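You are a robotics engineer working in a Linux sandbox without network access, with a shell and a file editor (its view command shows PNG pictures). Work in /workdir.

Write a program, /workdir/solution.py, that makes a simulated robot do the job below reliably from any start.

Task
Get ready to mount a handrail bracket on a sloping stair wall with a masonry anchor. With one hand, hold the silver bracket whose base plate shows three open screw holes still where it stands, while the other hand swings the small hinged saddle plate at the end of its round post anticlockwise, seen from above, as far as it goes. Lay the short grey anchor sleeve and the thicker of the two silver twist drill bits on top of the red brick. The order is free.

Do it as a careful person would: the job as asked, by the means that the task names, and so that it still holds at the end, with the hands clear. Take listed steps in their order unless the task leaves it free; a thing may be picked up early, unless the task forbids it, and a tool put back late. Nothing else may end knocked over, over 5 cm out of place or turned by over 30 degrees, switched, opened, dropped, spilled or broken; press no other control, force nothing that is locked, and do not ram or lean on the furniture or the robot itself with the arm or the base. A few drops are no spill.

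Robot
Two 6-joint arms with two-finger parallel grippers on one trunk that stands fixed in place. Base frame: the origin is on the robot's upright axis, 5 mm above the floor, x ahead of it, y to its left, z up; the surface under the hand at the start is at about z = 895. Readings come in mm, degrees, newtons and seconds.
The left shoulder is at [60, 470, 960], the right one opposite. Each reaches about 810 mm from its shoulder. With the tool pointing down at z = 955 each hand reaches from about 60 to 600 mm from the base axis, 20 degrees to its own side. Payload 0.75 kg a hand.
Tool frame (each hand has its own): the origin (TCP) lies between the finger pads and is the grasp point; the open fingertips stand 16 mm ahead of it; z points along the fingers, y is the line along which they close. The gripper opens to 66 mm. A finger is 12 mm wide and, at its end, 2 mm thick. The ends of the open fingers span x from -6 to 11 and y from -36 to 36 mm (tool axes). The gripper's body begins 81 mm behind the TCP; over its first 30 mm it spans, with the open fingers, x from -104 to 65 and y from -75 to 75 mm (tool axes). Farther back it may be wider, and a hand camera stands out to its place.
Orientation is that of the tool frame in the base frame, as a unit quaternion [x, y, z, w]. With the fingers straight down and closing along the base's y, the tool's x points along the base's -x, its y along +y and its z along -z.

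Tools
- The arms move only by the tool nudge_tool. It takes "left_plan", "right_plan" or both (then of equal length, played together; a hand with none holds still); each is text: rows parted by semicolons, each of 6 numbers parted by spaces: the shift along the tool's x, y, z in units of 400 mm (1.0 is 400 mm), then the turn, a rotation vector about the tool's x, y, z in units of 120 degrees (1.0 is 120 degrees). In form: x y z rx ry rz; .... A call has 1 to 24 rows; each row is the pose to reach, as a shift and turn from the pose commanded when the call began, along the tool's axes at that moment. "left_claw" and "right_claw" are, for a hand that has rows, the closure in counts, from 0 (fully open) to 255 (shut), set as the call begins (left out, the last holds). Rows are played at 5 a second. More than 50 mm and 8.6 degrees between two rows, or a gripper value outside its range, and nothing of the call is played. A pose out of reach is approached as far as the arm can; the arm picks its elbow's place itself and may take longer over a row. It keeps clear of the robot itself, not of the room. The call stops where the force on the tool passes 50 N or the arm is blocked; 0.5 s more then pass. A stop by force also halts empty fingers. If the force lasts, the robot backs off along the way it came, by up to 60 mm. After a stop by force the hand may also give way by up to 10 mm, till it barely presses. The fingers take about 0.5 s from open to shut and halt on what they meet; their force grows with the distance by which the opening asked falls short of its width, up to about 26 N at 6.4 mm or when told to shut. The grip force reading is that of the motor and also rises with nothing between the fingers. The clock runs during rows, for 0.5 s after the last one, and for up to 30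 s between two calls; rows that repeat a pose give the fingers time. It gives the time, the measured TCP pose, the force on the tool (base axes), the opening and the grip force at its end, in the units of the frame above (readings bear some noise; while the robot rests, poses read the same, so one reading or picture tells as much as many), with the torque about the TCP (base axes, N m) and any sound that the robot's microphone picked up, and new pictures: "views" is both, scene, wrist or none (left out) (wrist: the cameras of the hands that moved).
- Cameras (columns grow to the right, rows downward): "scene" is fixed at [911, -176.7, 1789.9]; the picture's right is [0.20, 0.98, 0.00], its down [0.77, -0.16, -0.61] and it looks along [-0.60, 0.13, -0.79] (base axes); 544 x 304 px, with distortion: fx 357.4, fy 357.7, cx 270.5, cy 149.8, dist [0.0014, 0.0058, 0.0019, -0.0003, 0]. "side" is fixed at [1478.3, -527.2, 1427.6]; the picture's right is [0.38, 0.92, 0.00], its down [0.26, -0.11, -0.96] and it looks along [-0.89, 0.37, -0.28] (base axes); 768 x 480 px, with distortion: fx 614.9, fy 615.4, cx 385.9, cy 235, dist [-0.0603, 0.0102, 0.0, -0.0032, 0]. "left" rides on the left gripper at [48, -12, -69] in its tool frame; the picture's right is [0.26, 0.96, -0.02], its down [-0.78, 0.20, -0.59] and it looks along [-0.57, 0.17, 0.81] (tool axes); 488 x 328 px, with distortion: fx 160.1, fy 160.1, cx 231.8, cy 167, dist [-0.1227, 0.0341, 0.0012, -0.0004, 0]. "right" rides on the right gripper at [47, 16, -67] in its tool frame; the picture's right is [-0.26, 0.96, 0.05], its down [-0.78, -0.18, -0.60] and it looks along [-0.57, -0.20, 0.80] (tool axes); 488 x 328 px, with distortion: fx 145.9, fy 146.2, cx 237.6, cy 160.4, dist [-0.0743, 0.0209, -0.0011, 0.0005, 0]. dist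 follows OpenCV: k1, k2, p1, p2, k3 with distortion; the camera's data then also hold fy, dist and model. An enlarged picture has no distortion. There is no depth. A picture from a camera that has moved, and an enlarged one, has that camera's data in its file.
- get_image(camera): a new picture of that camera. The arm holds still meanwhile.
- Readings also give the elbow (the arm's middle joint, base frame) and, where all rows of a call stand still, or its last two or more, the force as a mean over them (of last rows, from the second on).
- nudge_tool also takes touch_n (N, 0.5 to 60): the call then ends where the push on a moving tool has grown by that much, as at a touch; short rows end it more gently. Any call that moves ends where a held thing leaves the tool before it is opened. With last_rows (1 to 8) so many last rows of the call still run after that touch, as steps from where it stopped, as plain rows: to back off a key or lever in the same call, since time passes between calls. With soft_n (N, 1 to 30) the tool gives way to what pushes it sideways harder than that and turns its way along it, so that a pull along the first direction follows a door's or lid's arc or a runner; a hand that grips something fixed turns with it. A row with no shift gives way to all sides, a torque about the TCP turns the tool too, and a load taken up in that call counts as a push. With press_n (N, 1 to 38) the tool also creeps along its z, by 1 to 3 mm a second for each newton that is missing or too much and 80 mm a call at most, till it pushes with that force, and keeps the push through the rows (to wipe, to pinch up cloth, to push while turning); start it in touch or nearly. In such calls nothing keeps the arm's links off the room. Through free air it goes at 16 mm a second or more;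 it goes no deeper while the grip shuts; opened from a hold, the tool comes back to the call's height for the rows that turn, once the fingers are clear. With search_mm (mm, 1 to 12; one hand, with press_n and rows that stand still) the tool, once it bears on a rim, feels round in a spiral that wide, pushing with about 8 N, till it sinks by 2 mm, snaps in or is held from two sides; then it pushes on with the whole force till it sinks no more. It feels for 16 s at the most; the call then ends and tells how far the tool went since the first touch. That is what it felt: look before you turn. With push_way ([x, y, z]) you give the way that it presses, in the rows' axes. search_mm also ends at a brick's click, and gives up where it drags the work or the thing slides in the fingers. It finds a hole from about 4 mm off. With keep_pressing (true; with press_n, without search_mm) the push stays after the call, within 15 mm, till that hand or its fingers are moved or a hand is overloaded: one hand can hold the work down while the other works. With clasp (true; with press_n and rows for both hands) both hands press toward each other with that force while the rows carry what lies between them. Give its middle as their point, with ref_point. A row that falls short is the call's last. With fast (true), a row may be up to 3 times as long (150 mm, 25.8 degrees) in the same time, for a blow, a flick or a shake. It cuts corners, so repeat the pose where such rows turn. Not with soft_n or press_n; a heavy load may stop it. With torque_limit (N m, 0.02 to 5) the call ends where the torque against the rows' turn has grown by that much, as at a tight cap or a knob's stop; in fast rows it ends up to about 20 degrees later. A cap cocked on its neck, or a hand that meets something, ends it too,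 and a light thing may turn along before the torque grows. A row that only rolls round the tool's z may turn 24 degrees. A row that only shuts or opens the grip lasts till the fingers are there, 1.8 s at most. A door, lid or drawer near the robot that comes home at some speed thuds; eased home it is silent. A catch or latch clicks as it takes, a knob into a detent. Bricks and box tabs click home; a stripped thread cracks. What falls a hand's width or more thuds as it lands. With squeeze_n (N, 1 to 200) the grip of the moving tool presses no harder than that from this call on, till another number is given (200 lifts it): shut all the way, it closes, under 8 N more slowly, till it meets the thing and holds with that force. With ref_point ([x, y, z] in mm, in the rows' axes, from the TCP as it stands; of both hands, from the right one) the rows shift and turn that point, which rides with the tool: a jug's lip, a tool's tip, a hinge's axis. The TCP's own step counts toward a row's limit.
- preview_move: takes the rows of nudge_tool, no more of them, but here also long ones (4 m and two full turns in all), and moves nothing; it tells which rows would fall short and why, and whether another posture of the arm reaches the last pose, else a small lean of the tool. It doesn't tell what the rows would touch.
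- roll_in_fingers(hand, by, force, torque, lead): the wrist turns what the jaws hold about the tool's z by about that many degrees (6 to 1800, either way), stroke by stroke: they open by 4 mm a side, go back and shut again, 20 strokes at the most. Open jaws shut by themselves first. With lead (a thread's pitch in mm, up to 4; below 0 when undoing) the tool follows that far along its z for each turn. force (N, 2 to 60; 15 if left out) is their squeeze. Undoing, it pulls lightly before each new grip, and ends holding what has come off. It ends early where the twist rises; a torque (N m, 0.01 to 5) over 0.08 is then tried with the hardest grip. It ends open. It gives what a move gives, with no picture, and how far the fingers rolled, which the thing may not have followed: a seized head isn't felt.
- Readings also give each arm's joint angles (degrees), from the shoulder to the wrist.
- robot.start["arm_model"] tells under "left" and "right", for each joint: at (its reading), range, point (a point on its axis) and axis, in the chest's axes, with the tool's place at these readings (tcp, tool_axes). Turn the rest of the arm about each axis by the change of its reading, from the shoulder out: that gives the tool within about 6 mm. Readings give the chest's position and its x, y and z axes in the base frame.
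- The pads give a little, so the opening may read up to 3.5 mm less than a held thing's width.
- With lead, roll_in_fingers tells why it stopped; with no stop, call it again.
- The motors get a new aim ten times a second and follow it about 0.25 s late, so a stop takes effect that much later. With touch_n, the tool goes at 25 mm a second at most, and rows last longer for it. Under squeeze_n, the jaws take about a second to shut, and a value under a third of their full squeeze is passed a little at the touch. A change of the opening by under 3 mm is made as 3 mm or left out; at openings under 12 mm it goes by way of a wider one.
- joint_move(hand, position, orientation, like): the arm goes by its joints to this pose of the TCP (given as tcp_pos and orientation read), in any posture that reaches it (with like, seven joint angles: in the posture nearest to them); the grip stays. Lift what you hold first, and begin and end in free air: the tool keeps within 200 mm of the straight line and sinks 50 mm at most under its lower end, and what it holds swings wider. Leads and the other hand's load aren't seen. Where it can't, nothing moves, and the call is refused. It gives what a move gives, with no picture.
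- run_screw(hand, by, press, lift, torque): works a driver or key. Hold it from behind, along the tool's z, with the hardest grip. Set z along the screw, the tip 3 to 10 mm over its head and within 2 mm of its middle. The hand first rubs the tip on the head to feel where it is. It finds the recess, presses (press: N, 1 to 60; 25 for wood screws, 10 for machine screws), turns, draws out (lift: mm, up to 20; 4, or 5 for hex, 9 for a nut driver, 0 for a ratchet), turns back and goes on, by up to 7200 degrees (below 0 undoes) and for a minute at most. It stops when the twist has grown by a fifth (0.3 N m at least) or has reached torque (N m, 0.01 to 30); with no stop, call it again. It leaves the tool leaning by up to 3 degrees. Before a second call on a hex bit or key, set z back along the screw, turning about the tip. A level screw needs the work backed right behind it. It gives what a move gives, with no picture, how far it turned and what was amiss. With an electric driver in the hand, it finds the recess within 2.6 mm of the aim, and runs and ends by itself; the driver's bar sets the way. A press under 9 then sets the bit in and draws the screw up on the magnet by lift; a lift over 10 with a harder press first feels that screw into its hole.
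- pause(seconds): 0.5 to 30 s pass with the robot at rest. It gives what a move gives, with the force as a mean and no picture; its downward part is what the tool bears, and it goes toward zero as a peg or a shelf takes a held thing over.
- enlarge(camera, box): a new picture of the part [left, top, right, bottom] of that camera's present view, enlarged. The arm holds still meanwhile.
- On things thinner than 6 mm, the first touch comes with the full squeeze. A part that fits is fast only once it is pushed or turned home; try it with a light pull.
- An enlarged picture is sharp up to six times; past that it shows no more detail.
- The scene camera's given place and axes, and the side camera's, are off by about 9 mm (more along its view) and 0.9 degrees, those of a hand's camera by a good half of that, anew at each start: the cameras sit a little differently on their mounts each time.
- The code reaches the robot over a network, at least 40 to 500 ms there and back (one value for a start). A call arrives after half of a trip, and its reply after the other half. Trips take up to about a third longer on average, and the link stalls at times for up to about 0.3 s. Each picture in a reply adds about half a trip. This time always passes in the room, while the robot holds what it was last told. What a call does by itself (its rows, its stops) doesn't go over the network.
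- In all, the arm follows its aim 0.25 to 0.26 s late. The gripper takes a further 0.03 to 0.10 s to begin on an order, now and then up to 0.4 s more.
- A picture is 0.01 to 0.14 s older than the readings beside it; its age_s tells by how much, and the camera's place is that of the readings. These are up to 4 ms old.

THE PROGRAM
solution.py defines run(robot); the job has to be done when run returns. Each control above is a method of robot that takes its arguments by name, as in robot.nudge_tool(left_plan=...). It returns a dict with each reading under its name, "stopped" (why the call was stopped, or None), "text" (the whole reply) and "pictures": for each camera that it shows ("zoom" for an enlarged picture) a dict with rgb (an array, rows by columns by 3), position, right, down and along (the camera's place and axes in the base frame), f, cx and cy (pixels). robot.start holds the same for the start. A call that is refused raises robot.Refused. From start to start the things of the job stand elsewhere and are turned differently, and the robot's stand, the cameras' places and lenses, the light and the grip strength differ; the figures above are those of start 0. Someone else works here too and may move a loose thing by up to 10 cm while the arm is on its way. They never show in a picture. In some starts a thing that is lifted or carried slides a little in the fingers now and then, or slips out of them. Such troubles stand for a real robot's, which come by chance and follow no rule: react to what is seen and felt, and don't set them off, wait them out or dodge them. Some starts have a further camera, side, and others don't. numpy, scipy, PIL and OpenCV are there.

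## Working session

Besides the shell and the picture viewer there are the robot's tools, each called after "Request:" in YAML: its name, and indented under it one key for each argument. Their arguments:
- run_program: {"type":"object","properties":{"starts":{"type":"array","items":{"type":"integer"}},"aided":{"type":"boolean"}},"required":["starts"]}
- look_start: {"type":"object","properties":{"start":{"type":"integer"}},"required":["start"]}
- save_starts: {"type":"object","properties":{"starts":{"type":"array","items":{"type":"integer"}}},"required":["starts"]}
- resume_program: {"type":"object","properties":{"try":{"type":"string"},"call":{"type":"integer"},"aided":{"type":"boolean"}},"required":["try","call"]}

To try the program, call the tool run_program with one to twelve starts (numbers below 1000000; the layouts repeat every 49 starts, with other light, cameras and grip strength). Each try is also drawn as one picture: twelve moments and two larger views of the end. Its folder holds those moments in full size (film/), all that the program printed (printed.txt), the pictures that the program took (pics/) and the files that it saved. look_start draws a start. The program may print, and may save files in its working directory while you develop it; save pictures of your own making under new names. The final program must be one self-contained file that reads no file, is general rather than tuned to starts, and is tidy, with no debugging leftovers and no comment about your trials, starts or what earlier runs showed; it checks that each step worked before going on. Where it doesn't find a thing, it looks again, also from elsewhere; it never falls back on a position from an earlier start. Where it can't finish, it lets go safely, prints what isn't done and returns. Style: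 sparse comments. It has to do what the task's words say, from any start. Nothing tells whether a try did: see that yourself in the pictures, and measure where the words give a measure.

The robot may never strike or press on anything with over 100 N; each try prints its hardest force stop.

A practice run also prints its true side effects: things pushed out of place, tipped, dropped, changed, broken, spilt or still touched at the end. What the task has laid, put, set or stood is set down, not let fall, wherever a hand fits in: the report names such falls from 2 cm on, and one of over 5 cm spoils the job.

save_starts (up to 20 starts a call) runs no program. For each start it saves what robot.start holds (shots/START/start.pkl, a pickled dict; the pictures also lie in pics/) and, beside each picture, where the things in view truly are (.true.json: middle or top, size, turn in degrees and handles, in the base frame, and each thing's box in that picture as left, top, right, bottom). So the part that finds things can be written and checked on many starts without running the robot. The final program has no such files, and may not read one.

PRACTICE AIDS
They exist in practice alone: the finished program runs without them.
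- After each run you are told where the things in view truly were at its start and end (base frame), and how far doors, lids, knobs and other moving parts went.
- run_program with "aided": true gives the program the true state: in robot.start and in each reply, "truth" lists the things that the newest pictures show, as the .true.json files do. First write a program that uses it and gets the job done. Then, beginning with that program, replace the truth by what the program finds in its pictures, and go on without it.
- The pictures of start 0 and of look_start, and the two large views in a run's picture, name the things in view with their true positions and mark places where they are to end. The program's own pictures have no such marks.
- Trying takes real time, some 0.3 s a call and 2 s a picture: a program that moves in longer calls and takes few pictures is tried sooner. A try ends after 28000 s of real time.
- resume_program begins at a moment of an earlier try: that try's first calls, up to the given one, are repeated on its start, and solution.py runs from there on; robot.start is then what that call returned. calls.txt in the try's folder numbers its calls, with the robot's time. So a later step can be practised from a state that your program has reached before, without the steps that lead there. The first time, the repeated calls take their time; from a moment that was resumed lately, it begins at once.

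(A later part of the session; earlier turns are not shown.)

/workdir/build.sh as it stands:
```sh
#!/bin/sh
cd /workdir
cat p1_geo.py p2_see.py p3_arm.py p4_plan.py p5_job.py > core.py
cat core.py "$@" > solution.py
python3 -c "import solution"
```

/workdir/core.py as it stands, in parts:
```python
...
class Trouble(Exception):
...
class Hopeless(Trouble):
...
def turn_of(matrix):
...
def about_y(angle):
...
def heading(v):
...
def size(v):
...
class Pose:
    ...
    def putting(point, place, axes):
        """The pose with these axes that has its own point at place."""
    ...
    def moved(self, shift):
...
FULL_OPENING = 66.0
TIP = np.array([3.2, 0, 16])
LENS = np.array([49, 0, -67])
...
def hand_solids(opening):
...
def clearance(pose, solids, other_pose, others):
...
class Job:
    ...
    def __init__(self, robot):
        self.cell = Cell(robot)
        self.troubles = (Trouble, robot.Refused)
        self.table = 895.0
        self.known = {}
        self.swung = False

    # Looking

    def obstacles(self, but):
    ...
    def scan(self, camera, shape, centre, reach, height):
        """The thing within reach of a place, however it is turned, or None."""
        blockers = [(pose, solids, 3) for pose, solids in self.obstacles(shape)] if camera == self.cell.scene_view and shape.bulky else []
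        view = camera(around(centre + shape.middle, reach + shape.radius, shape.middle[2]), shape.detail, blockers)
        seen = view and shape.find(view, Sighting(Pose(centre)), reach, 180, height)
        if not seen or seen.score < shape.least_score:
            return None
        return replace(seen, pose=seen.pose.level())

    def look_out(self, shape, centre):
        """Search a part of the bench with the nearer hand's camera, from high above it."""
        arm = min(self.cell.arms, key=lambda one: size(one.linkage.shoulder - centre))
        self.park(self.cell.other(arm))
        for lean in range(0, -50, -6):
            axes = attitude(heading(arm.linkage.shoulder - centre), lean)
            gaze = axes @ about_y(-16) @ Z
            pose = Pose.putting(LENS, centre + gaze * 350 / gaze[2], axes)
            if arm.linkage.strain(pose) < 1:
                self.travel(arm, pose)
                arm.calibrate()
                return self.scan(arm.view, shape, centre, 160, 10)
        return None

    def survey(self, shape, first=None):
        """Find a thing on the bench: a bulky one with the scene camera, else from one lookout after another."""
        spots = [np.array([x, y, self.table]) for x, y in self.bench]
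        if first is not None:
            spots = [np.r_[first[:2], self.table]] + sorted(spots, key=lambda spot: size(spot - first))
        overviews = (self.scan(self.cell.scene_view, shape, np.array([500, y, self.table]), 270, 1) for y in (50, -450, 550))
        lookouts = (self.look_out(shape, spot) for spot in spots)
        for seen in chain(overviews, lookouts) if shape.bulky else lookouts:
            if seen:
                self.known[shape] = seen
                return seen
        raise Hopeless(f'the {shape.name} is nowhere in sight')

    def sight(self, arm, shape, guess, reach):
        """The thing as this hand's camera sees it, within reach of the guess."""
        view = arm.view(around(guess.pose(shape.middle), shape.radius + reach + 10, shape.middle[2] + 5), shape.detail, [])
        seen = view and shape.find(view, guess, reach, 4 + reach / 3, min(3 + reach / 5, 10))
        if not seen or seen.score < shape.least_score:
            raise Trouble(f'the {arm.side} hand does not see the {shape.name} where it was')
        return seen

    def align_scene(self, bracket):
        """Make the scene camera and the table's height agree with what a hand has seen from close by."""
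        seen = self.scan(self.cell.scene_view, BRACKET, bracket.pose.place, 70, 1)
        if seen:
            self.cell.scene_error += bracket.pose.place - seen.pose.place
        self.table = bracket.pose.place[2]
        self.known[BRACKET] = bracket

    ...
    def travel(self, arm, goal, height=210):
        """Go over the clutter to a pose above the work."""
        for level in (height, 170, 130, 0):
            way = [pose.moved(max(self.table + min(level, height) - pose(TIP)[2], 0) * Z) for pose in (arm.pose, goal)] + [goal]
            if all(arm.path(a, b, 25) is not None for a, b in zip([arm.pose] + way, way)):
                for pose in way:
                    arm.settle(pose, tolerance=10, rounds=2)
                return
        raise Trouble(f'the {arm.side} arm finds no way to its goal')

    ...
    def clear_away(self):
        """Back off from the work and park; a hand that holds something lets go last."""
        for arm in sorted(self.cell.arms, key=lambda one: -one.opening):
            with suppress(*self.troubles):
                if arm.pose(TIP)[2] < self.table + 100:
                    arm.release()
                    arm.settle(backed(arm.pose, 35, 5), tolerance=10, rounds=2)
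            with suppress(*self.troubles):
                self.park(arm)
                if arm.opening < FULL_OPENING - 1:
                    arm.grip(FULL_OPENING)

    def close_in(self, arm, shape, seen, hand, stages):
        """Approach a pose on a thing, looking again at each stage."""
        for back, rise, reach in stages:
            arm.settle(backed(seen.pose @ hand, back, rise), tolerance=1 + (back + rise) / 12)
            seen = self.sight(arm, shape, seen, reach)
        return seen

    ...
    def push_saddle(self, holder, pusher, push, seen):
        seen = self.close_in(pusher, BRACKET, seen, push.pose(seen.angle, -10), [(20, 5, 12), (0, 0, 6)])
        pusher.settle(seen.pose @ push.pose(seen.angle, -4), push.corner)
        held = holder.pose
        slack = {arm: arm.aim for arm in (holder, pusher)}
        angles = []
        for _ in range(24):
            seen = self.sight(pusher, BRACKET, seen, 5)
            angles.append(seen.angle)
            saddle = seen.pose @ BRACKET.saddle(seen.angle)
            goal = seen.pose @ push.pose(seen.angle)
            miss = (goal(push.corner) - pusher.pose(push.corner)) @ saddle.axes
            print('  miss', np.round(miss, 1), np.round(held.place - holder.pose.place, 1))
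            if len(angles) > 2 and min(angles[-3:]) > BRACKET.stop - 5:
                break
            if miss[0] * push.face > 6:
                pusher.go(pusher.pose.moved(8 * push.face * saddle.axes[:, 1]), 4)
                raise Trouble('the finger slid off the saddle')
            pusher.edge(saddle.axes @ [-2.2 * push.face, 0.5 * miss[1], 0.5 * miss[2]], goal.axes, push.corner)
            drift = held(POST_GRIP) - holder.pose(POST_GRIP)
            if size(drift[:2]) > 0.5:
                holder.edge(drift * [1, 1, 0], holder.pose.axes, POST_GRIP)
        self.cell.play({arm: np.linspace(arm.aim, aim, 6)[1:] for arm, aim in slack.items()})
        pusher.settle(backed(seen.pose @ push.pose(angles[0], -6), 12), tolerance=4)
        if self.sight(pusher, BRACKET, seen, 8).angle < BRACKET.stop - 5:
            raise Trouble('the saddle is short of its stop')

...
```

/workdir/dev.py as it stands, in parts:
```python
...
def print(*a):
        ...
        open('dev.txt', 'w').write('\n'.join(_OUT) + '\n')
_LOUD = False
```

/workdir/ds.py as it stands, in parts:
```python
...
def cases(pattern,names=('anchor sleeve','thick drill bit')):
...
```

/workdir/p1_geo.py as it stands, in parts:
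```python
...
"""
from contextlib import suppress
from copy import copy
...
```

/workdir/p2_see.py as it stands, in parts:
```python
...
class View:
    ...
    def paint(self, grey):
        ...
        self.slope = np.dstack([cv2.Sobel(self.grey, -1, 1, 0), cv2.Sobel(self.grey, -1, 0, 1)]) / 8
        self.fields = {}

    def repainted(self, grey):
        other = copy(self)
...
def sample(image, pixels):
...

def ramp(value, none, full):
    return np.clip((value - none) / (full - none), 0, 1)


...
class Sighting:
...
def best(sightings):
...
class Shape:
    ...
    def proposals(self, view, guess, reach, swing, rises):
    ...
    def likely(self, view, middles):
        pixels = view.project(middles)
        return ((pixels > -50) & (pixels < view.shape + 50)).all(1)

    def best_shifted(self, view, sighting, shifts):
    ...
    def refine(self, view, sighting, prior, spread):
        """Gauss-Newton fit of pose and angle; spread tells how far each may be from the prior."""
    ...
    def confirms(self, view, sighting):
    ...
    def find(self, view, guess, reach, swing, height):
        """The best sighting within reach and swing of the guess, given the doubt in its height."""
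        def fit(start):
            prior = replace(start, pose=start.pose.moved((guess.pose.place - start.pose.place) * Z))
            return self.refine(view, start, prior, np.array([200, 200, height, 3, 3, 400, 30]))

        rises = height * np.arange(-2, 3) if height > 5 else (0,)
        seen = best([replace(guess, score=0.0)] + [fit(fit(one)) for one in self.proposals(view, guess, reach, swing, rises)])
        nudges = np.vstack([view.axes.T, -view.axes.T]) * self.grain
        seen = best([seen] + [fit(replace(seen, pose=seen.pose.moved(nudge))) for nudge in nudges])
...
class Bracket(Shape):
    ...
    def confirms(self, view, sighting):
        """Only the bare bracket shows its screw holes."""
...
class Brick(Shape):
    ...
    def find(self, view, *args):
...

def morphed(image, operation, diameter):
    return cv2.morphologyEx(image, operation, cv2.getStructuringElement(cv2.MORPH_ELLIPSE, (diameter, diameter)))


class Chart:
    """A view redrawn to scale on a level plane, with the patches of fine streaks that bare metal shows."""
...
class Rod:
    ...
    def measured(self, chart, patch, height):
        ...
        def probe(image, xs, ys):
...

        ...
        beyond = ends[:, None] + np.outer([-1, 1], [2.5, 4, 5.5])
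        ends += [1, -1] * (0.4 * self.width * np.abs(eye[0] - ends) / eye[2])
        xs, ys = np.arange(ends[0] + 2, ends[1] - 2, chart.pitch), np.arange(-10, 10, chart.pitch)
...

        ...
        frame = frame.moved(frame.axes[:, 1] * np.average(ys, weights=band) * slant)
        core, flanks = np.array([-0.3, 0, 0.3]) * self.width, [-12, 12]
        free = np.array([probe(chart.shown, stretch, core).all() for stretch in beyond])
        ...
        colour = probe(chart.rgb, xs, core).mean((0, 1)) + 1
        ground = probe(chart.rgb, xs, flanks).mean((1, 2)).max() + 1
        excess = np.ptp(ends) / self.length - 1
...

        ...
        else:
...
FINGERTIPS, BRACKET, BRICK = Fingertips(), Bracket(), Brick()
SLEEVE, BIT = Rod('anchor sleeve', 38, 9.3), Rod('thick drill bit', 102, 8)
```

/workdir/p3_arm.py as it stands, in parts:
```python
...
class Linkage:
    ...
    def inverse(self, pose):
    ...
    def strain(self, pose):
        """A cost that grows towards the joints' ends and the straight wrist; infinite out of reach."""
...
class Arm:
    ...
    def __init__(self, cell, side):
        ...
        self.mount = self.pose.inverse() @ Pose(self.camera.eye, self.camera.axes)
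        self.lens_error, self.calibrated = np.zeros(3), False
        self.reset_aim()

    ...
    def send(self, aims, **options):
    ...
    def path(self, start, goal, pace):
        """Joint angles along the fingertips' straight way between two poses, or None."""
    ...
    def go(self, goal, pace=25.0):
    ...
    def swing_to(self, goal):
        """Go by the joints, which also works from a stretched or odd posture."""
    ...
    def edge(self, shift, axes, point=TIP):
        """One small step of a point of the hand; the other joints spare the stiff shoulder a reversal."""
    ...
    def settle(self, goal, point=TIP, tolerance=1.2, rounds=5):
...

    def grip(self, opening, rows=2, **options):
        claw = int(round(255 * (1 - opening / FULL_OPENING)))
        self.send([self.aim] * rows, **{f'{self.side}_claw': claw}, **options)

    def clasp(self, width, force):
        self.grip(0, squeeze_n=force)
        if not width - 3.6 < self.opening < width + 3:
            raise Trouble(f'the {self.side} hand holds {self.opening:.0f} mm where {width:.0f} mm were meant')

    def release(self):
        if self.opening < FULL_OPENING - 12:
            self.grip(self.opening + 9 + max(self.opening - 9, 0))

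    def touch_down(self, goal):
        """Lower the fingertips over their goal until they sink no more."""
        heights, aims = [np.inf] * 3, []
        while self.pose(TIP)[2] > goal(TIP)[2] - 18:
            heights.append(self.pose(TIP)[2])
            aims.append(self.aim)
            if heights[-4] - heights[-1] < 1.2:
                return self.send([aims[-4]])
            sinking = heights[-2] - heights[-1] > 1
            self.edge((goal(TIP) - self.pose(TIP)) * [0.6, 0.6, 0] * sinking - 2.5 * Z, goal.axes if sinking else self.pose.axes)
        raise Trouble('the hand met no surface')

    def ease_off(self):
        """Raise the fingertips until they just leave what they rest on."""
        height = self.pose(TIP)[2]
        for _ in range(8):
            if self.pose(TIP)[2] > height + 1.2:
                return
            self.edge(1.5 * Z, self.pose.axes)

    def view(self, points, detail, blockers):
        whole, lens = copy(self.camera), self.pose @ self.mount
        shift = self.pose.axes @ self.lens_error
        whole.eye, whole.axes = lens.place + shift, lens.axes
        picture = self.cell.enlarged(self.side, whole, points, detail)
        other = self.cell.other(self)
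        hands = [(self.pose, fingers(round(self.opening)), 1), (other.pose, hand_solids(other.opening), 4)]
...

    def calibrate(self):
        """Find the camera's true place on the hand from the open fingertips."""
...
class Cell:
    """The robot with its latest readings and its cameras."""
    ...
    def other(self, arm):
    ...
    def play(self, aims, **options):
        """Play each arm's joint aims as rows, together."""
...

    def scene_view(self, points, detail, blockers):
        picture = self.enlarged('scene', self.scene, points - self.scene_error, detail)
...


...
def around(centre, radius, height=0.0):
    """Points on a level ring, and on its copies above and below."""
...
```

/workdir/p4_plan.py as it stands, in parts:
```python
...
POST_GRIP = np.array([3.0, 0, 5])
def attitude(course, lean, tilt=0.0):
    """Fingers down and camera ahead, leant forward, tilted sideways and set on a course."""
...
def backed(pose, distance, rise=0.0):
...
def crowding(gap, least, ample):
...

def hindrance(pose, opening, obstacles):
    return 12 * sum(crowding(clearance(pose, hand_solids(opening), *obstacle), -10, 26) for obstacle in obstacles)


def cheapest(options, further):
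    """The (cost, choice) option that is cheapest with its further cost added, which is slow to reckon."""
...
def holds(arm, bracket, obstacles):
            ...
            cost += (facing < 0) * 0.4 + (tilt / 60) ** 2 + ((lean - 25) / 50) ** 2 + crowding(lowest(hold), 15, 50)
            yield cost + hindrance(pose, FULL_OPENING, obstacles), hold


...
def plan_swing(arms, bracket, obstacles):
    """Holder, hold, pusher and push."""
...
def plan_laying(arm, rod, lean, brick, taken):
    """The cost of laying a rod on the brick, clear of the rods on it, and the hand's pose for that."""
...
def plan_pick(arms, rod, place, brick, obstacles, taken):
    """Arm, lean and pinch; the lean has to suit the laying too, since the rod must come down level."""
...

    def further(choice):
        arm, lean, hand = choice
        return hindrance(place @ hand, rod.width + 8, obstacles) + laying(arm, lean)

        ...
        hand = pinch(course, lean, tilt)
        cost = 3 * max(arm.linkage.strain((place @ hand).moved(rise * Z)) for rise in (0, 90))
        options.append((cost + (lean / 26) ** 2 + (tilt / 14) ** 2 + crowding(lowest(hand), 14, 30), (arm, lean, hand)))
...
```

View /workdir/v/a.png

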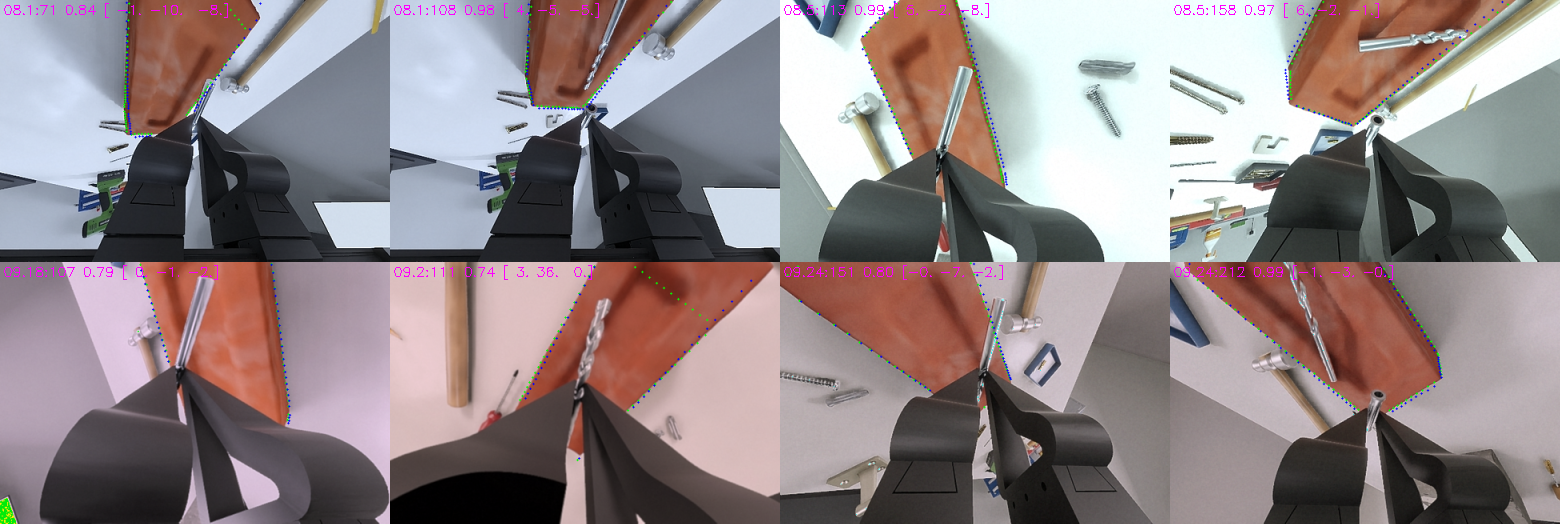

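```bash
cd /workdir && python3 - <<'E'
s=open('p2_see.py').read()
s=s.replace('''            return self.refine(view, start, prior, np.array([200, 200, height, 3, 3, 400, 30]))

        rises = height * np.arange(-2, 3) if height > 5 else (0,)
        seen = best([replace(guess, score=0.0)] + [fit(fit(one)) for one in self.proposals(view, guess, reach, swing, rises)])
''','''            fitted = self.refine(view, start, prior, np.array([100, 100, height, 3, 3, 400, 30]))
            return replace(fitted, score=fitted.score * (1 - 0.04 * size(fitted.pose.place - guess.pose.place) / max(reach, 60)))

        rises = height * np.arange(-2, 3) if height > 5 else (0,)
        seen = best([fit(fit(one)) for one in [guess] + self.proposals(view, guess, reach, swing, rises)])
''')
s=s.replace("ends += [1, -1] * (0.4 * self.width * np.abs(eye[0] - ends) / eye[2])","ends += [1, -1] * (0.5 + 0.4 * self.width * np.abs(eye[0] - ends) / eye[2])")
s=s.replace('''        return ((pixels > -50) & (pixels < view.shape + 50)).all(1)
''','''        return ((pixels > -50) & (pixels < view.shape + 50)).all(1) & (sample(view.plain, pixels[:, None])[:, 0] < 1)
''')
s=s.replace('''        self.fields = {}

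''','''        self.plain = morphed((np.abs(self.slope).sum(2) < 3).astype(np.uint8), cv2.MORPH_ERODE, 41)
        self.fields = {}

''',1)
m='''def morphed(image, operation, diameter):
    return cv2.morphologyEx(image, operation, cv2.getStructuringElement(cv2.MORPH_ELLIPSE, (diameter, diameter)))


'''
s=s.replace(m,'').replace('def ramp(',m+'def ramp(')
open('p2_see.py','w').write(s)

s=open('p3_arm.py').read()
a=s.index("    def grip(self"); b=s.index("    def view(self, points")
s=s[:a]+'''    def grip(self, opening, rows=2, **options):
        claw = int(round(255 * (1 - opening / FULL_OPENING)))
        self.shut = opening == 0
        self.send([self.aim] * rows, **{f'{self.side}_claw': claw}, **options)

    def holds(self, width):
        return self.shut and width - 3.8 < self.opening < width + 3

    def check_hold(self, width):
        if not self.holds(width):
            raise Trouble(f'the {self.side} hand holds {self.opening:.0f} mm where {width:.0f} mm were meant')

    def release(self):
        if self.shut:
            self.grip(FULL_OPENING if self.opening > 12 else 17)

    def touch_down(self, goal):
        """Lower the fingertips over their goal until they sink no more; gives the aim at the first touch."""
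        heights, aims = [np.inf] * 3, []
        while self.pose(TIP)[2] > goal(TIP)[2] - 22:
            heights.append(self.pose(TIP)[2])
            aims.append(self.aim)
            if heights[-4] - heights[-1] < 1.2:
                return aims[-4]
            sinking = heights[-2] - heights[-1] > 1
            self.edge((goal(TIP) - self.pose(TIP)) * [0.6, 0.6, 0] * sinking - 2.5 * Z, goal.axes if sinking else self.pose.axes)
        raise Trouble('the hand met no surface')

    def set_down(self, goal):
        """Let go with the fingertips just off the surface, so that they do not drag it as they open."""
        self.settle(goal.moved(20 * Z), tolerance=3)
        self.send([self.touch_down(goal)])
        height = self.pose(TIP)[2] + 0.8 + 3 * abs(self.pose.axes[2, 1])
        for _ in range(10):
            if self.pose(TIP)[2] < height:
                self.edge(1.5 * Z, self.pose.axes)
        self.release()

'''+s[b:]
s=s.replace("        self.lens_error, self.calibrated = np.zeros(3), False\n","        self.lens_error, self.calibrated, self.shut = np.zeros(3), False, False\n")
open('p3_arm.py','w').write(s)

s=open('p4_plan.py').read()
s=s.replace('''def hindrance(pose, opening, obstacles):
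    return 12 * sum(crowding(clearance(pose, hand_solids(opening), *obstacle), -10, 26) for obstacle in obstacles)


''','')
s=s.replace("hindrance(pose, FULL_OPENING, obstacles)","hindrance(pose, FULL_OPENING)").replace("rod.width + 8, obstacles)","rod.width + 9)").replace("obstacles","hindrance")
s=s.replace("max(arm.linkage.strain((place @ hand).moved(rise * Z)) for rise in (0, 90))","max(arm.linkage.strain(backed(place @ hand, *way)) for way in ((0, 0), (0, 90), (60, 40)))")
open('p4_plan.py','w').write(s)
E
cat > p5_job.py <<'E'
# The job

class Job:
    bench = [(x, y) for y in (0, 240, -240, 480, -480) for x in (400, 560)]
    attempts = 5

    def __init__(self, robot):
        self.cell = Cell(robot)
        self.troubles = (Trouble, robot.Refused)
        self.table = 895.0
        self.known = {}
        self.laid = {}
        self.failures = []

    # Looking

    def obstacles(self, but):
        return [(seen.pose, shape.solids) for shape, seen in self.known.items() if shape.bulky and shape is not but]

    def scan(self, camera, shape, centre, reach, height):
        """The thing within reach of a place, however it is turned, or None."""
        blockers = [(pose, solids, 3) for pose, solids in self.obstacles(shape) if camera is self.cell and shape.bulky]
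        view = camera.view(around(centre + shape.middle, reach + shape.radius, shape.middle[2]), shape.detail, blockers)
        seen = view and shape.find(view, Sighting(Pose(centre)), reach, 180, height)
        return replace(seen, pose=seen.pose.level()) if seen and shape.confirms(view, seen) else None

    def look_out(self, shape, centre):
        """Search a part of the bench with the nearer hand's camera, from high above it."""
        arm = min(self.cell.arms, key=lambda one: size(one.linkage.shoulder - centre))
        self.park(self.cell.other(arm))
        for lean in range(0, -50, -6):
            axes = attitude(heading(arm.linkage.shoulder - centre), lean)
            gaze = axes @ about_y(-16) @ Z
            pose = Pose.putting(LENS, centre + gaze * (self.table + 350 - centre[2]) / gaze[2], axes)
            if arm.linkage.strain(pose) < 1:
                self.travel(arm, pose)
                arm.calibrate()
                return self.scan(arm, shape, centre, 160, 8)
        return None

    def survey(self, shape, overview=True):
        """Find a thing on the bench with the scene camera, else from one lookout after another."""
        spots = [np.array([x, y, self.table]) for x, y in self.bench]
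        if shape.bulky:
            areas = [(np.array([500, y, self.table]), 270, 1) for y in (50, -450, 550)]
        else:
            likely = self.known[shape].pose.place if shape in self.known else self.known[BRICK].pose.place - 140 * X
            spots = [np.r_[likely[:2], self.table]] + sorted(spots, key=lambda spot: size(spot - likely))
            areas = [(spots[0], 130, 8)]
        overviews = (self.scan(self.cell, shape, *area) for area in areas if overview)
        for seen in chain(overviews, (self.look_out(shape, spot) for spot in spots)):
            if seen and not seen.on_red:
                self.known[shape] = seen
                return seen
        raise Hopeless(f'the {shape.name} is nowhere in sight')

    def sight(self, arm, shape, guess, reach):
        """The thing as this hand's camera sees it, within reach of the guess."""
        view = arm.view(around(guess.pose(shape.middle), shape.radius + reach + 15, shape.middle[2] + 8), shape.detail, [])
        seen = view and shape.find(view, guess, reach, 4 + reach / 3, min(3 + reach / 5, 10))
        if not seen or seen.score < shape.least_score:
            raise Trouble(f'the {arm.side} hand does not see the {shape.name} where it was')
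        return seen

    def align_scene(self, bracket):
        """Make the scene camera and the table's height agree with what a hand has seen from close by."""
        seen = self.scan(self.cell, BRACKET, bracket.place, 70, 1)
        if seen:
            self.cell.scene_error += bracket.place - seen.pose.place
        self.table = bracket.place[2]
        self.known[BRACKET] = Sighting(bracket, seen.angle if seen else BRACKET.stop)

    # Moving

    def hindrance(self, shape):
        """The cost of a hand's pose at this thing: for being near others, and for having failed before."""
        def cost(pose, opening):
            gaps = [clearance(pose, hand_solids(opening), *obstacle) for obstacle in self.obstacles(shape)]
            repeats = sum(size(turn_of(pose.axes @ axes.T)) < 14 for thing, axes in self.failures if thing is shape)
            return 0.7 * repeats + 12 * sum(crowding(gap, -10, 26) for gap in gaps)
        return cost

    def travel(self, arm, goal, height=210):
        """Go over the clutter to a pose above the work."""
        for level in (height, 170, 130, 0):
            way = [pose.moved(max(self.table + min(level, height) - pose(TIP)[2], 0) * Z) for pose in (arm.pose, goal)] + [goal]
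            if all(arm.path(a, b, 25) is not None for a, b in zip([arm.pose] + way, way)):
                for pose in way:
                    arm.settle(pose, tolerance=10, rounds=2)
                return
        raise Trouble(f'the {arm.side} arm finds no way to its goal')

    def park(self, arm):
        way = np.array([190, -0.3 * arm.linkage.shoulder[1], 0])
        place = (arm.linkage.shoulder + way) * [1, 1, 0] + (self.table + 300) * Z
        goal = Pose.putting(TIP, place, attitude(heading(-way), 0))
        if size(arm.pose(TIP) - place) > 40:
            try:
                self.travel(arm, goal)
            except self.troubles:
                arm.swing_to(goal)

    def clear_away(self):
        """Back off from the work and park; a hand that holds something lets go last."""
        for arm in sorted(self.cell.arms, key=lambda one: one.shut):
            with suppress(*self.troubles):
                arm.release()
                if arm.pose(TIP)[2] < self.table + 100:
                    arm.go(backed(arm.pose, 32, 10), 10)
            with suppress(*self.troubles):
                self.park(arm)
                if arm.opening < FULL_OPENING - 1:
                    arm.grip(FULL_OPENING)

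    def close_in(self, arm, shape, seen, hand, stages):
        """Approach a pose on a thing, looking again at each stage."""
        for back, rise, reach in stages:
            arm.settle(backed(seen.pose @ hand, back, rise), tolerance=1 + (back + rise) / 12)
            seen = self.sight(arm, shape, seen, reach)
        return seen

    # The saddle

    def swing_saddle(self, overview):
        self.survey(BRICK)
        bracket = self.survey(BRACKET, overview)
        holder, hold, pusher, push = plan_swing(self.cell.arms, bracket.pose, self.hindrance(BRACKET))
        self.park(pusher)
        self.travel(holder, backed(bracket.pose @ hold, 50, 45))
        holder.calibrate()
        seen = self.sight(holder, BRACKET, bracket, 65)
        seen = self.close_in(holder, BRACKET, seen, hold, [(50, 10, 15), (20, 0, 8), (0, 0, 6)])
        holder.settle(seen.pose @ hold, POST_GRIP, 0.8)
        holder.grip(0, squeeze_n=26)
        holder.check_hold(16)
        seen = replace(seen, pose=seen.pose.level())
        self.travel(pusher, backed(seen.pose @ push.pose(seen.angle), 50, 35))
        pusher.calibrate()
        self.push_saddle(holder, pusher, push, self.sight(pusher, BRACKET, seen, 35))
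        self.clear_away()
        self.align_scene(seen.pose)
        if self.known[BRACKET].angle < BRACKET.stop - 9:
            raise Trouble('the saddle has not stayed at its stop')

    def push_saddle(self, holder, pusher, push, seen):
        """Push in small steps, following the saddle by eye, while the holder leans against the push."""
        seen = self.close_in(pusher, BRACKET, seen, push.pose(seen.angle, -10), [(20, 5, 12), (0, 0, 6)])
        pusher.settle(seen.pose @ push.pose(seen.angle, -4), push.corner)
        held = holder.pose
        slack = {arm: arm.aim for arm in (holder, pusher)}
        away = backed(push.pose(seen.angle, -6), 12)
        short = [BRACKET.stop]
        for _ in range(30):
            seen = self.sight(pusher, BRACKET, seen, 5)
            short.append(BRACKET.stop - seen.angle)
            if max(short[-3:]) < 3 or max(short[-6:]) < 8:
                break
            saddle = seen.pose @ BRACKET.saddle(seen.angle)
            goal = seen.pose @ push.pose(seen.angle)
            miss = (goal(push.corner) - pusher.pose(push.corner)) @ saddle.axes
            if miss[0] * push.face > 6:
                pusher.go(pusher.pose.moved(8 * push.face * saddle.axes[:, 1]), 4)
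                raise Trouble('the finger slid off the saddle')
            pusher.edge(saddle.axes @ [-2.2 * push.face, 0.5 * miss[1], 0.5 * miss[2]], goal.axes, push.corner)
            holder.keep_to(held, POST_GRIP)
        self.cell.play({arm: np.linspace(arm.aim, aim, 6)[1:] for arm, aim in slack.items()})
        pusher.settle(seen.pose @ away, tolerance=4)
        for _ in range(3):
            holder.keep_to(held, POST_GRIP)
        if self.sight(pusher, BRACKET, seen, 10).angle < BRACKET.stop - 7:
            raise Trouble('the saddle is short of its stop')

    # The rods

    def is_laid(self, rod):
        """Look for a rod on the brick, if it has been carried."""
        self.laid.pop(rod, None)
        if rod not in self.known:
            return False
        brick = self.survey(BRICK).pose
        top = brick(BRICK.height * Z)
        seen = self.scan(self.cell, rod, top, 100, 8)
        if not seen and size(self.known[rod].pose.place - top) < BRICK.radius:
            seen = self.look_out(rod, top)
            self.clear_away()
        if seen and seen.on_red:
            self.laid[rod] = seen.pose
        return rod in self.laid

    def lay(self, rod, overview):
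        brick = self.survey(BRICK)
        place = self.survey(rod, overview)
        taken = [(brick.pose.inverse() @ pose, other.solids) for other, pose in self.laid.items()]
        arm, lean, hand = plan_pick(self.cell.arms, rod, place.pose, brick.pose, self.hindrance(rod), taken)
        self.park(self.cell.other(arm))
        self.pick(arm, rod, place, hand)
        source = arm.pose
        try:
            arm.go(source.moved(35 * Z), 8)
            self.carry(arm, rod, lean, brick, taken)
        finally:
            if arm.holds(rod.width):
                self.travel(arm, source.moved(40 * Z), BRICK.height + 35)
                arm.set_down(source)
            self.known[rod] = Sighting(Pose(arm.pose(TIP)))

    def pick(self, arm, rod, place, hand):
        self.travel(arm, backed(place.pose @ hand, 60, 40))
        arm.calibrate()
        seen = self.sight(arm, rod, place, 50)
        arm.grip(42, 1)
        seen = self.close_in(arm, rod, seen, hand, [(40, 20, 15), (20, 10, 8)])
        arm.grip(rod.width + 9, 1)
        arm.settle(backed(seen.pose @ hand, 0, 15))
        arm.touch_down(seen.pose @ hand)
        arm.grip(0, squeeze_n=20)
        arm.check_hold(rod.width)

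    def carry(self, arm, rod, lean, brick, taken):
        for _ in range(4):
            _, hand = plan_laying(arm, rod, lean, brick.pose, taken)
            if hand is None:
                break
            self.travel(arm, backed(brick.pose @ hand, 0, 38), BRICK.height + 38)
            arm.check_hold(rod.width)
            expected, brick = brick, self.sight(arm, BRICK, brick, 115)
            if size(brick.pose(hand.place) - expected.pose(hand.place)) < 22:
                return arm.set_down(brick.pose @ hand)
        raise Trouble(f'the {arm.side} hand does not get to the brick')

    # The whole

    def achieve(self, shape):
        """Work on one thing until its part of the job is seen to be done."""
        while True:
            tried = sum(thing is shape for thing, _ in self.failures) // 2
            try:
                if shape is not BRACKET and self.is_laid(shape):
                    return True
                if tried >= self.attempts:
                    return False
            except self.troubles as trouble:
                pass


def run(robot):
    pass
E
```

```text
(no output)
```

```bash
cd /workdir && python3 - <<'E'
s=open('p5_job.py').read()
a=s.index('    def achieve(')
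s=s[:a]+'''    def attempt(self, shape):
        self.goes[shape] += 1
        overview = self.goes[shape] % 3 > 0
        try:
            if shape is BRACKET:
                self.swing_saddle(overview)
            else:
                self.lay(shape, overview)
        except self.troubles as trouble:
            print(f'{shape.name}: {trouble}')
            self.failures += [(shape, arm.pose.axes) for arm in self.cell.arms]
            self.goes[shape] += 2 * isinstance(trouble, Hopeless)
        self.clear_away()

    def undone(self):
        self.laid = {}
        for rod in self.carried:
            with suppress(*self.troubles):
                self.check_laid(rod)
            self.clear_away()
        return [BRACKET] * (not self.swung) + [rod for rod in (BIT, SLEEVE) if rod not in self.laid]

    def work(self):
        """Do what can be done; gives the things that are left."""
        for arm in self.cell.arms:
            arm.calibrate()
        self.clear_away()
        while True:
            undone = self.undone()
            hopeful = [shape for shape in undone if self.goes[shape] < self.attempts]
            if not hopeful:
                return undone
            self.attempt(hopeful[0])


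def run(robot):
    for shape in Job(robot).work():
        print('Not done:', 'the saddle is not at its stop' if shape is BRACKET else f'the {shape.name} is not on the brick')

'''
a=s.index('    def is_laid('); b=s.index('    def lay(')
s=s[:a]+'''    def check_laid(self, rod):
        top = self.survey(BRICK).pose(BRICK.height * Z)
        seen = self.scan(self.cell, rod, top, 100, 8)
        if not (seen and seen.on_red) and size(self.known[rod].pose.place - top) < BRICK.radius:
            seen = self.look_out(rod, top)
        if seen and seen.on_red:
            self.laid[rod] = seen.pose

'''+s[b:]
s=s.replace('''        self.laid = {}
        self.failures = []
''','''        self.swung = False
        self.carried, self.laid = set(), {}
        self.goes, self.failures = Counter(), []
''').replace('attempts = 5','attempts = 6')
s=s.replace('''            raise Trouble('the saddle has not stayed at its stop')
''','''            raise Trouble('the saddle has not stayed at its stop')
        self.swung = True
''').replace('''        source = arm.pose
''','''        source = arm.pose
        self.carried.add(rod)
''')
open('p5_job.py','w').write(s)
s=open('p3_arm.py').read()
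s=s.replace('def scene_view(','def view(').replace('''    def grip(self''','''    def keep_to(self, pose, point):
        drift = (pose(point) - self.pose(point)) * [1, 1, 0]
        if size(drift) > 0.5:
            self.edge(drift, self.pose.axes, point)

    def grip(self''')
open('p3_arm.py','w').write(s)
s=open('p1_geo.py').read()
s=s.replace('from contextlib','from collections import Counter\nfrom contextlib')
open('p1_geo.py','w').write(s)
s=open('p2_see.py').read()
s=s.replace("np.array([-0.3, 0, 0.3]) * self.width, [-12, 12]","np.array([-0.3, 0, 0.3]) * self.width, np.array([-1, 1]) * self.width")
s=s.replace("ground = probe(chart.rgb, xs, flanks)","ground = probe(chart.rgb, xs, 1.4 * flanks)")
open('p2_see.py','w').write(s)
s=open('dev.py').read()
s=s.replace('_LOUD = False','_LOUD = True')
open('dev.py','w').write(s)
E
./build.sh dev.py && cat > t10.py <<'E'
from ds import *
import time
for c in cases(sys.argv[1],('brick','bracket')):
    if c['shape'] is BRACKET and c['args'][0]<100: continue
    t0=time.time(); s=c['shape'].find(c['view'],c['guess'],*c['args'])
    if size(s.pose.place-c['seen'].pose.place)>3 or c['shape'] is BRACKET: print(c['id'],c['shape'].name,'%.2f'%s.score,(s.pose.place-c['true'].pose.place).round(),c['shape'].confirms(c['view'],s),'%.1f'%(time.time()-t0))
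E
python3 t10.py '009*'
```

```text
09.18:5 brick 0.79 [-5. -1.  5.] True 0.5
09.18:9 bracket 0.69 [3. 7. 5.] True 10.9
09.18:107 brick 0.79 [  3. -26.   1.] True 0.8
09.2:9 bracket 0.76 [10.  6. -7.] True 6.6
09.2:55 bracket 0.75 [12.  6. -7.] True 6.5
09.2:111 brick 0.94 [ 1. -7.  2.] True 0.7
09.24:5 brick 0.96 [ 1. 11.  1.] True 0.4
09.24:9 bracket 0.72 [-1.  9.  2.] True 7.3
09.32:5 brick 0.94 [-7. -1. -9.] True 0.5
09.32:9 bracket 0.70 [-8. -6. -9.] True 7.7
```

```bash
cd /workdir && sed -i 's/(1 - 0.04 \* size(fitted/(1 - 0.1 * size(fitted/' p2_see.py && sed -i 's/self.cell.scene_error += bracket.place - seen.pose.place/self.cell.scene_error = self.cell.scene_error + bracket.place - seen.pose.place/' p5_job.py && ./build.sh dev.py && python3 t10.py '009*18'
```

```text
09.18:5 brick 0.76 [-5. -1.  5.] True 0.5
09.18:9 bracket 0.67 [3. 7. 5.] True 10.6
```

Request:
run_program:
  starts: [2,18,32,6]
  aided: true

```text
start 2: the program ran to its end; ended at 571 s after 432 calls; force stops 0; side effects: none; picture: runs/010_start2/film.png
truly, at the start (base frame, mm): bare handrail bracket middle [299.0, 107.0, 939.0], turned 160.0 degrees; bracket saddle middle [277.0, 45.0, 968.0], turned to -0.0 degrees (shut -40.0, open 40.0); lead anchor middle [467.0, 244.0, 907.0], turned -118.0 degrees; brick middle [615.0, 229.0, 935.0], turned 91.0 degrees; thick masonry bit middle [495.0, 217.0, 906.0], turned -34.0 degrees; drill speed slider middle [449.0, -406.0, 1145.0], slid to 0.0 (shut 0.0, open 12.0); hammer drill middle [454.0, -400.0, 1043.0], turned 146.0 degrees; drill direction switch middle [462.0, -387.0, 1083.0], slid to -0.0 (shut -5.0, open 5.0); drill trigger middle [472.0, -372.0, 1065.0], slid to -0.0 (shut 0.0, open 8.0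); drill mode collar middle [485.0, -352.0, 1112.0], turned to 45.0 degrees (shut 0.0, open 90.0); drill chuck middle [504.0, -324.0, 1112.0], turned to 0.0 degrees (shut 0.0, open 150.0); safety goggles middle [397.0, -601.0, 936.0], turned 104.0 degrees; pointed pan-head screw middle [463.0, 290.0, 907.0], turned 24.0 degrees; battery pack middle [466.0, -381.0, 927.0], turned 146.0 degrees; pack release button middle [499.0, -332.0, 922.0], turned to -0.0 degrees (shut 0.0, open 12.0); covered handrail bracket middle [632.0, -580.0, 939.0], turned -161.0 degrees
truly, at the end (base frame, mm): bare handrail bracket middle [287.0, 91.0, 939.0], turned 150.0 degrees; bracket saddle middle [257.0, 33.0, 968.0], turned to 40.0 degrees (shut -40.0, open 40.0); lead anchor middle [612.0, 228.0, 980.0], turned -120.0 degrees; brick middle [615.0, 229.0, 935.0], turned 91.0 degrees; thick masonry bit middle [617.0, 226.0, 971.0], turned -120.0 degrees; drill speed slider middle [449.0, -406.0, 1145.0], slid to 0.0 (shut 0.0, open 12.0); hammer drill middle [454.0, -400.0, 1043.0], turned 146.0 degrees; drill mode collar middle [485.0, -352.0, 1112.0], turned to 45.0 degrees (shut 0.0, open 90.0); drill direction switch middle [462.0, -387.0, 1083.0], slid to -0.0 (shut -5.0, open 5.0); drill chuck middle [504.0, -324.0, 1112.0], turned to 0.0 degrees (shut 0.0, open 150.0); drill trigger middle [472.0, -372.0, 1065.0], slid to -0.0 (shut 0.0, open 8.0); battery pack middle [466.0, -381.0, 927.0], turned 146.0 degrees; pointed pan-head screw middle [463.0, 290.0, 907.0], turned 24.0 degrees; pack release button middle [499.0, -332.0, 922.0], turned to -0.0 degrees (shut 0.0, open 12.0); safety goggles middle [397.0, -601.0, 936.0], turned 104.0 degrees; thin masonry bit middle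 [525.0, -189.0, 905.0], turned -65.0 degrees
truly, parts that move: bracket saddle turns from -40 (shut) to 40 (open) degrees: -0 at the start, -0 to 40 on the way, 40 at the end; drill speed slider slides from 0 (shut) to 12 (open) mm: 0 at the start, 0 to 0 on the way, 0 at the end; drill direction switch slides from -5 (shut) to 5 (open) mm: -0 at the start, -0 to -0 on the way, -0 at the end; drill trigger slides from 0 (shut) to 8 (open) mm: -0 at the start, -0 to -0 on the way, -0 at the end; drill mode collar turns from 0 (shut) to 90 (open) degrees: 45 at the start, 45 to 45 on the way, 45 at the end; drill chuck turns from 0 (shut) to 150 (open) degrees: 0 at the start, 0 to 0 on the way, 0 at the end; pack release button turns from 0 (shut) to 12 (open) degrees: -0 at the start, -0 to -0 on the way, -0 at the end
bracket: the right hand does not see the bracket where it was
bracket: the finger slid off the saddle
anchor sleeve: no hand can take the anchor sleeve to the brick
anchor sleeve: no hand can take the anchor sleeve to the brick
Not done: the anchor sleeve is not on the brick

start 18: the program ran to its end; ended at 688 s after 509 calls; force stops 0; side effects: none; picture: runs/010_start18/film.png
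truly, at the start (base frame, mm): bare handrail bracket middle [375.0, -18.0, 927.0], turned 137.0 degrees; bracket saddle middle [330.0, -67.0, 956.0], turned to 0.0 degrees (shut -40.0, open 40.0); lead anchor middle [479.0, 61.0, 895.0], turned -113.0 degrees; brick middle [636.0, 46.0, 923.0], turned 97.0 degrees; thick masonry bit middle [509.0, 36.0, 894.0], turned -29.0 degrees; pointed pan-head screw middle [471.0, 107.0, 895.0], turned 28.0 degrees; machine screw middle [556.0, -143.0, 894.0], turned 67.0 degrees; machine screw middle [563.0, -119.0, 894.0], turned 86.0 degrees; concrete screw middle [561.0, -246.0, 895.0], turned -68.0 degrees; concrete screw middle [562.0, -254.0, 895.0], turned -64.0 degrees; concrete screw middle [561.0, -264.0, 895.0], turned -60.0 degrees
truly, at the end (base frame, mm): bare handrail bracket middle [365.0, -28.0, 927.0], turned 129.0 degrees; bracket saddle middle [317.0, -72.0, 956.0], turned to 40.0 degrees (shut -40.0, open 40.0); lead anchor middle [619.0, 67.0, 964.0], turned -97.0 degrees; brick middle [635.0, 48.0, 923.0], turned 97.0 degrees; thick masonry bit middle [630.0, 57.0, 959.0], turned 147.0 degrees; drill chuck middle [530.0, -502.0, 1100.0], turned to 0.0 degrees (shut 0.0, open 150.0); drill mode collar middle [518.0, -532.0, 1100.0], turned to 45.0 degrees (shut 0.0, open 90.0); drill speed slider middle [492.0, -592.0, 1133.0], slid to 0.0 (shut 0.0, open 12.0); blow-out pump middle [359.0, 506.0, 911.0], turned -175.0 degrees; drill direction switch middle [501.0, -571.0, 1071.0], slid to -0.0 (shut -5.0, open 5.0); drill trigger middle [508.0, -554.0, 1053.0], slid to -0.0 (shut 0.0, open 8.0); hammer drill middle [495.0, -585.0, 1031.0], turned 157.0 degrees; pointed pan-head screw middle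 [471.0, 107.0, 895.0], turned 28.0 degrees; concrete screw middle [561.0, -264.0, 895.0], turned -60.0 degrees; concrete screw middle [562.0, -254.0, 895.0], turned -64.0 degrees; pack release button middle [527.0, -510.0, 910.0], turned to -0.0 degrees (shut 0.0, open 12.0)
truly, parts that move: bracket saddle turns from -40 (shut) to 40 (open) degrees: 0 at the start, 0 to 40 on the way, 40 at the end; drill chuck turns from 0 (shut) to 150 (open) degrees: 0 at the start, 0 to 0 on the way, 0 at the end; drill mode collar turns from 0 (shut) to 90 (open) degrees: 45 at the start, 45 to 45 on the way, 45 at the end; drill trigger slides from 0 (shut) to 8 (open) mm: -0 at the start, -0 to -0 on the way, -0 at the end; pack release button turns from 0 (shut) to 12 (open) degrees: -0 at the start, -0 to -0 on the way, -0 at the end; drill direction switch slides from -5 (shut) to 5 (open) mm: -0 at the start, -0 to -0 on the way, -0 at the end; pump plunger slides from 0 (shut) to 90 (open) mm: -0 at the start, -0 to -0 on the way, -0 at the end; left wall bracket saddle turns from -40 (shut) to 40 (open) degrees: 0 at the start, 0 to 0 on the way, 0 at the end
bracket: the right hand does not see the bracket where it was
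anchor sleeve: the left hand does not see the anchor sleeve where it was
anchor sleeve: the anchor sleeve is nowhere in sight
anchor sleeve: the anchor sleeve is nowhere in sight
Not done: the anchor sleeve is not on the brick

start 32: the program ran to its end; ended at 242 s after 204 calls; force stops 0; side effects: none; picture: runs/010_start32/film.png
truly, at the start (base frame, mm): bare handrail bracket middle [362.0, -103.0, 941.0], turned 132.0 degrees; bracket saddle middle [312.0, -148.0, 970.0], turned to 0.0 degrees (shut -40.0, open 40.0); lead anchor middle [461.0, -68.0, 909.0], turned -122.0 degrees; brick middle [603.0, -124.0, 937.0], turned 79.0 degrees; thick masonry bit middle [487.0, -97.0, 908.0], turned -38.0 degrees; blow-out pump middle [407.0, 389.0, 925.0], turned 177.0 degrees; pump plunger middle [419.0, 607.0, 925.0], slid to -0.0 (shut 0.0, open 90.0); hole brush middle [519.0, 404.0, 913.0], turned 178.0 degrees; machine screw middle [508.0, -281.0, 908.0], turned 59.0 degrees; machine screw middle [518.0, -258.0, 908.0], turned 77.0 degrees; left wall bracket saddle middle [469.0, 744.0, 1256.0], turned to 0.0 degrees (shut -40.0, open 40.0); pointed pan-head screw middle [461.0, -22.0, 909.0], turned 20.0 degrees; concrete screw middle [498.0, -383.0, 909.0], turned -76.0 degrees; mounted handrail bracket middle [471.0, 773.0, 1190.0], turned -5.0 degrees; concrete screw middle [498.0, -392.0, 909.0], turned -72.0 degrees; concrete screw middle [496.0, -402.0, 909.0], turned -68.0 degrees
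truly, at the end (base frame, mm): bare handrail bracket middle [360.0, -102.0, 941.0], turned 130.0 degrees; bracket saddle middle [313.0, -147.0, 970.0], turned to 38.3 degrees (shut -40.0, open 40.0); lead anchor middle [604.0, -141.0, 974.0], turned -145.0 degrees; brick middle [604.0, -124.0, 937.0], turned 79.0 degrees; thick masonry bit middle [568.0, -164.0, 973.0], turned -136.0 degrees; blow-out pump middle [407.0, 389.0, 925.0], turned 177.0 degrees; concrete screw middle [498.0, -383.0, 909.0], turned -76.0 degrees; drill speed slider middle [395.0, -692.0, 1148.0], slid to 0.0 (shut 0.0, open 12.0); concrete screw middle [498.0, -392.0, 909.0], turned -72.0 degrees; concrete screw middle [496.0, -402.0, 909.0], turned -68.0 degrees; machine screw middle [508.0, -281.0, 908.0], turned 59.0 degrees; machine screw middle [518.0, -258.0, 908.0], turned 77.0 degrees; hammer drill middle [402.0, -695.0, 1045.0], turned 70.0 degrees; hole brush middle [519.0, 404.0, 913.0], turned 178.0 degrees; drill direction switch middle [416.0, -700.0, 1085.0], slid to -0.0 (shut -5.0, open 5.0); thin masonry bit middle [490.0, -504.0, 907.0], turned -68.0 degrees
truly, parts that move: bracket saddle turns from -40 (shut) to 40 (open) degrees: 0 at the start, 0 to 40 on the way, 38.3 at the end; pump plunger slides from 0 (shut) to 90 (open) mm: -0 at the start, -0 to -0 on the way, -0 at the end; left wall bracket saddle turns from -40 (shut) to 40 (open) degrees: 0 at the start, 0 to 0 on the way, 0 at the end; drill speed slider slides from 0 (shut) to 12 (open) mm: 0 at the start, 0 to 0 on the way, 0 at the end; drill direction switch slides from -5 (shut) to 5 (open) mm: -0 at the start, -0 to -0 on the way, -0 at the end; drill trigger slides from 0 (shut) to 8 (open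) mm: -0 at the start, -0 to -0 on the way, -0 at the end

start 6: the program ran to its end; ended at 1198 s after 1071 calls; force stops 0; side effects: bracket was pushed out of place; picture: runs/010_start6/film.png
truly, at the start (base frame, mm): bare handrail bracket middle [354.0, -124.0, 931.0], turned 170.0 degrees; bracket saddle middle [343.0, -190.0, 960.0], turned to -0.0 degrees (shut -40.0, open 40.0); lead anchor middle [487.0, -32.0, 898.0], turned -121.0 degrees; brick middle [628.0, -57.0, 926.0], turned 100.0 degrees; thick masonry bit middle [514.0, -60.0, 898.0], turned -36.0 degrees; blow-out pump middle [423.0, 424.0, 914.0], turned 178.0 degrees; hole brush middle [535.0, 442.0, 902.0], turned 179.0 degrees; concrete screw middle [529.0, -365.0, 898.0], turned -67.0 degrees; concrete screw middle [531.0, -347.0, 898.0], turned -75.0 degrees; pump plunger middle [431.0, 642.0, 914.0], slid to -0.0 (shut 0.0, open 90.0); concrete screw middle [531.0, -356.0, 898.0], turned -71.0 degrees; thin masonry bit middle [525.0, -467.0, 896.0], turned -67.0 degrees; machine screw middle [539.0, -244.0, 897.0], turned 60.0 degrees; machine screw middle [548.0, -221.0, 897.0], turned 79.0 degrees; drill speed slider middle [425.0, -675.0, 1137.0], slid to 0.0 (shut 0.0, open 12.0); hammer drill middle [432.0, -676.0, 1034.0], turned 82.0 degrees
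truly, at the end (base frame, mm): bare handrail bracket middle [433.0, 45.0, 931.0], turned 160.0 degrees; bracket saddle middle [414.0, -18.0, 960.0], turned to 37.1 degrees (shut -40.0, open 40.0); lead anchor middle [491.0, -26.0, 898.0], turned -124.0 degrees; brick middle [628.0, -57.0, 926.0], turned 100.0 degrees; thick masonry bit middle [626.0, -91.0, 963.0], turned -12.0 degrees; blow-out pump middle [423.0, 424.0, 914.0], turned 178.0 degrees; drill speed slider middle [425.0, -675.0, 1137.0], slid to 0.0 (shut 0.0, open 12.0); hammer drill middle [432.0, -676.0, 1034.0], turned 82.0 degrees; concrete screw middle [531.0, -347.0, 898.0], turned -75.0 degrees; drill direction switch middle [447.0, -678.0, 1074.0], slid to -0.0 (shut -5.0, open 5.0); concrete screw middle [529.0, -365.0, 898.0], turned -67.0 degrees; concrete screw middle [531.0, -356.0, 898.0], turned -71.0 degrees; machine screw middle [539.0, -244.0, 897.0], turned 60.0 degrees; drill mode collar middle [489.0, -683.0, 1104.0], turned to 45.0 degrees (shut 0.0, open 90.0); drill trigger middle [465.0, -680.0, 1056.0], slid to -0.0 (shut 0.0, open 8.0); thin masonry bit middle [525.0, -467.0, 896.0], turned -67.0 degrees
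truly, parts that move: bracket saddle turns from -40 (shut) to 40 (open) degrees: -0 at the start, -0 to 37.1 on the way, 37.1 at the end; pump plunger slides from 0 (shut) to 90 (open) mm: -0 at the start, -0 to -0 on the way, -0 at the end; drill speed slider slides from 0 (shut) to 12 (open) mm: 0 at the start, 0 to 0 on the way, 0 at the end; drill direction switch slides from -5 (shut) to 5 (open) mm: -0 at the start, -0 to -0 on the way, -0 at the end; drill trigger slides from 0 (shut) to 8 (open) mm: -0 at the start, -0 to -0 on the way, -0 at the end; drill mode collar turns from 0 (shut) to 90 (open) degrees: 45 at the start, 45 to 45 on the way, 45 at the end; left wall bracket saddle turns from -40 (shut) to 40 (open) degrees: -0 at the start, -0 to -0 on the way, -0 at the end; right wall bracket saddle turns from -40 (shut) to 40 (open) degrees: 0 at the start, 0 to 0 on the way, 0 at the end
bracket: the saddle is short of its stop
bracket: the right hand does not see the bracket where it was
bracket: the right hand does not see the bracket where it was
bracket: row 1 steps farther than a row can; nothing moved
anchor sleeve: a move fell short: stopped in row 4 (right hand): the held thing left the tool; the commanded pose is now the measured one
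anchor sleeve: the right hand does not see the anchor sleeve where it was
anchor sleeve: the left hand does not see the anchor sleeve where it was
anchor sleeve: the right hand does not see the anchor sleeve where it was
anchor sleeve: the right hand does not see the anchor sleeve where it was
anchor sleeve: the right hand does not see the anchor sleeve where it was
Not done: the anchor sleeve is not on the brick
```

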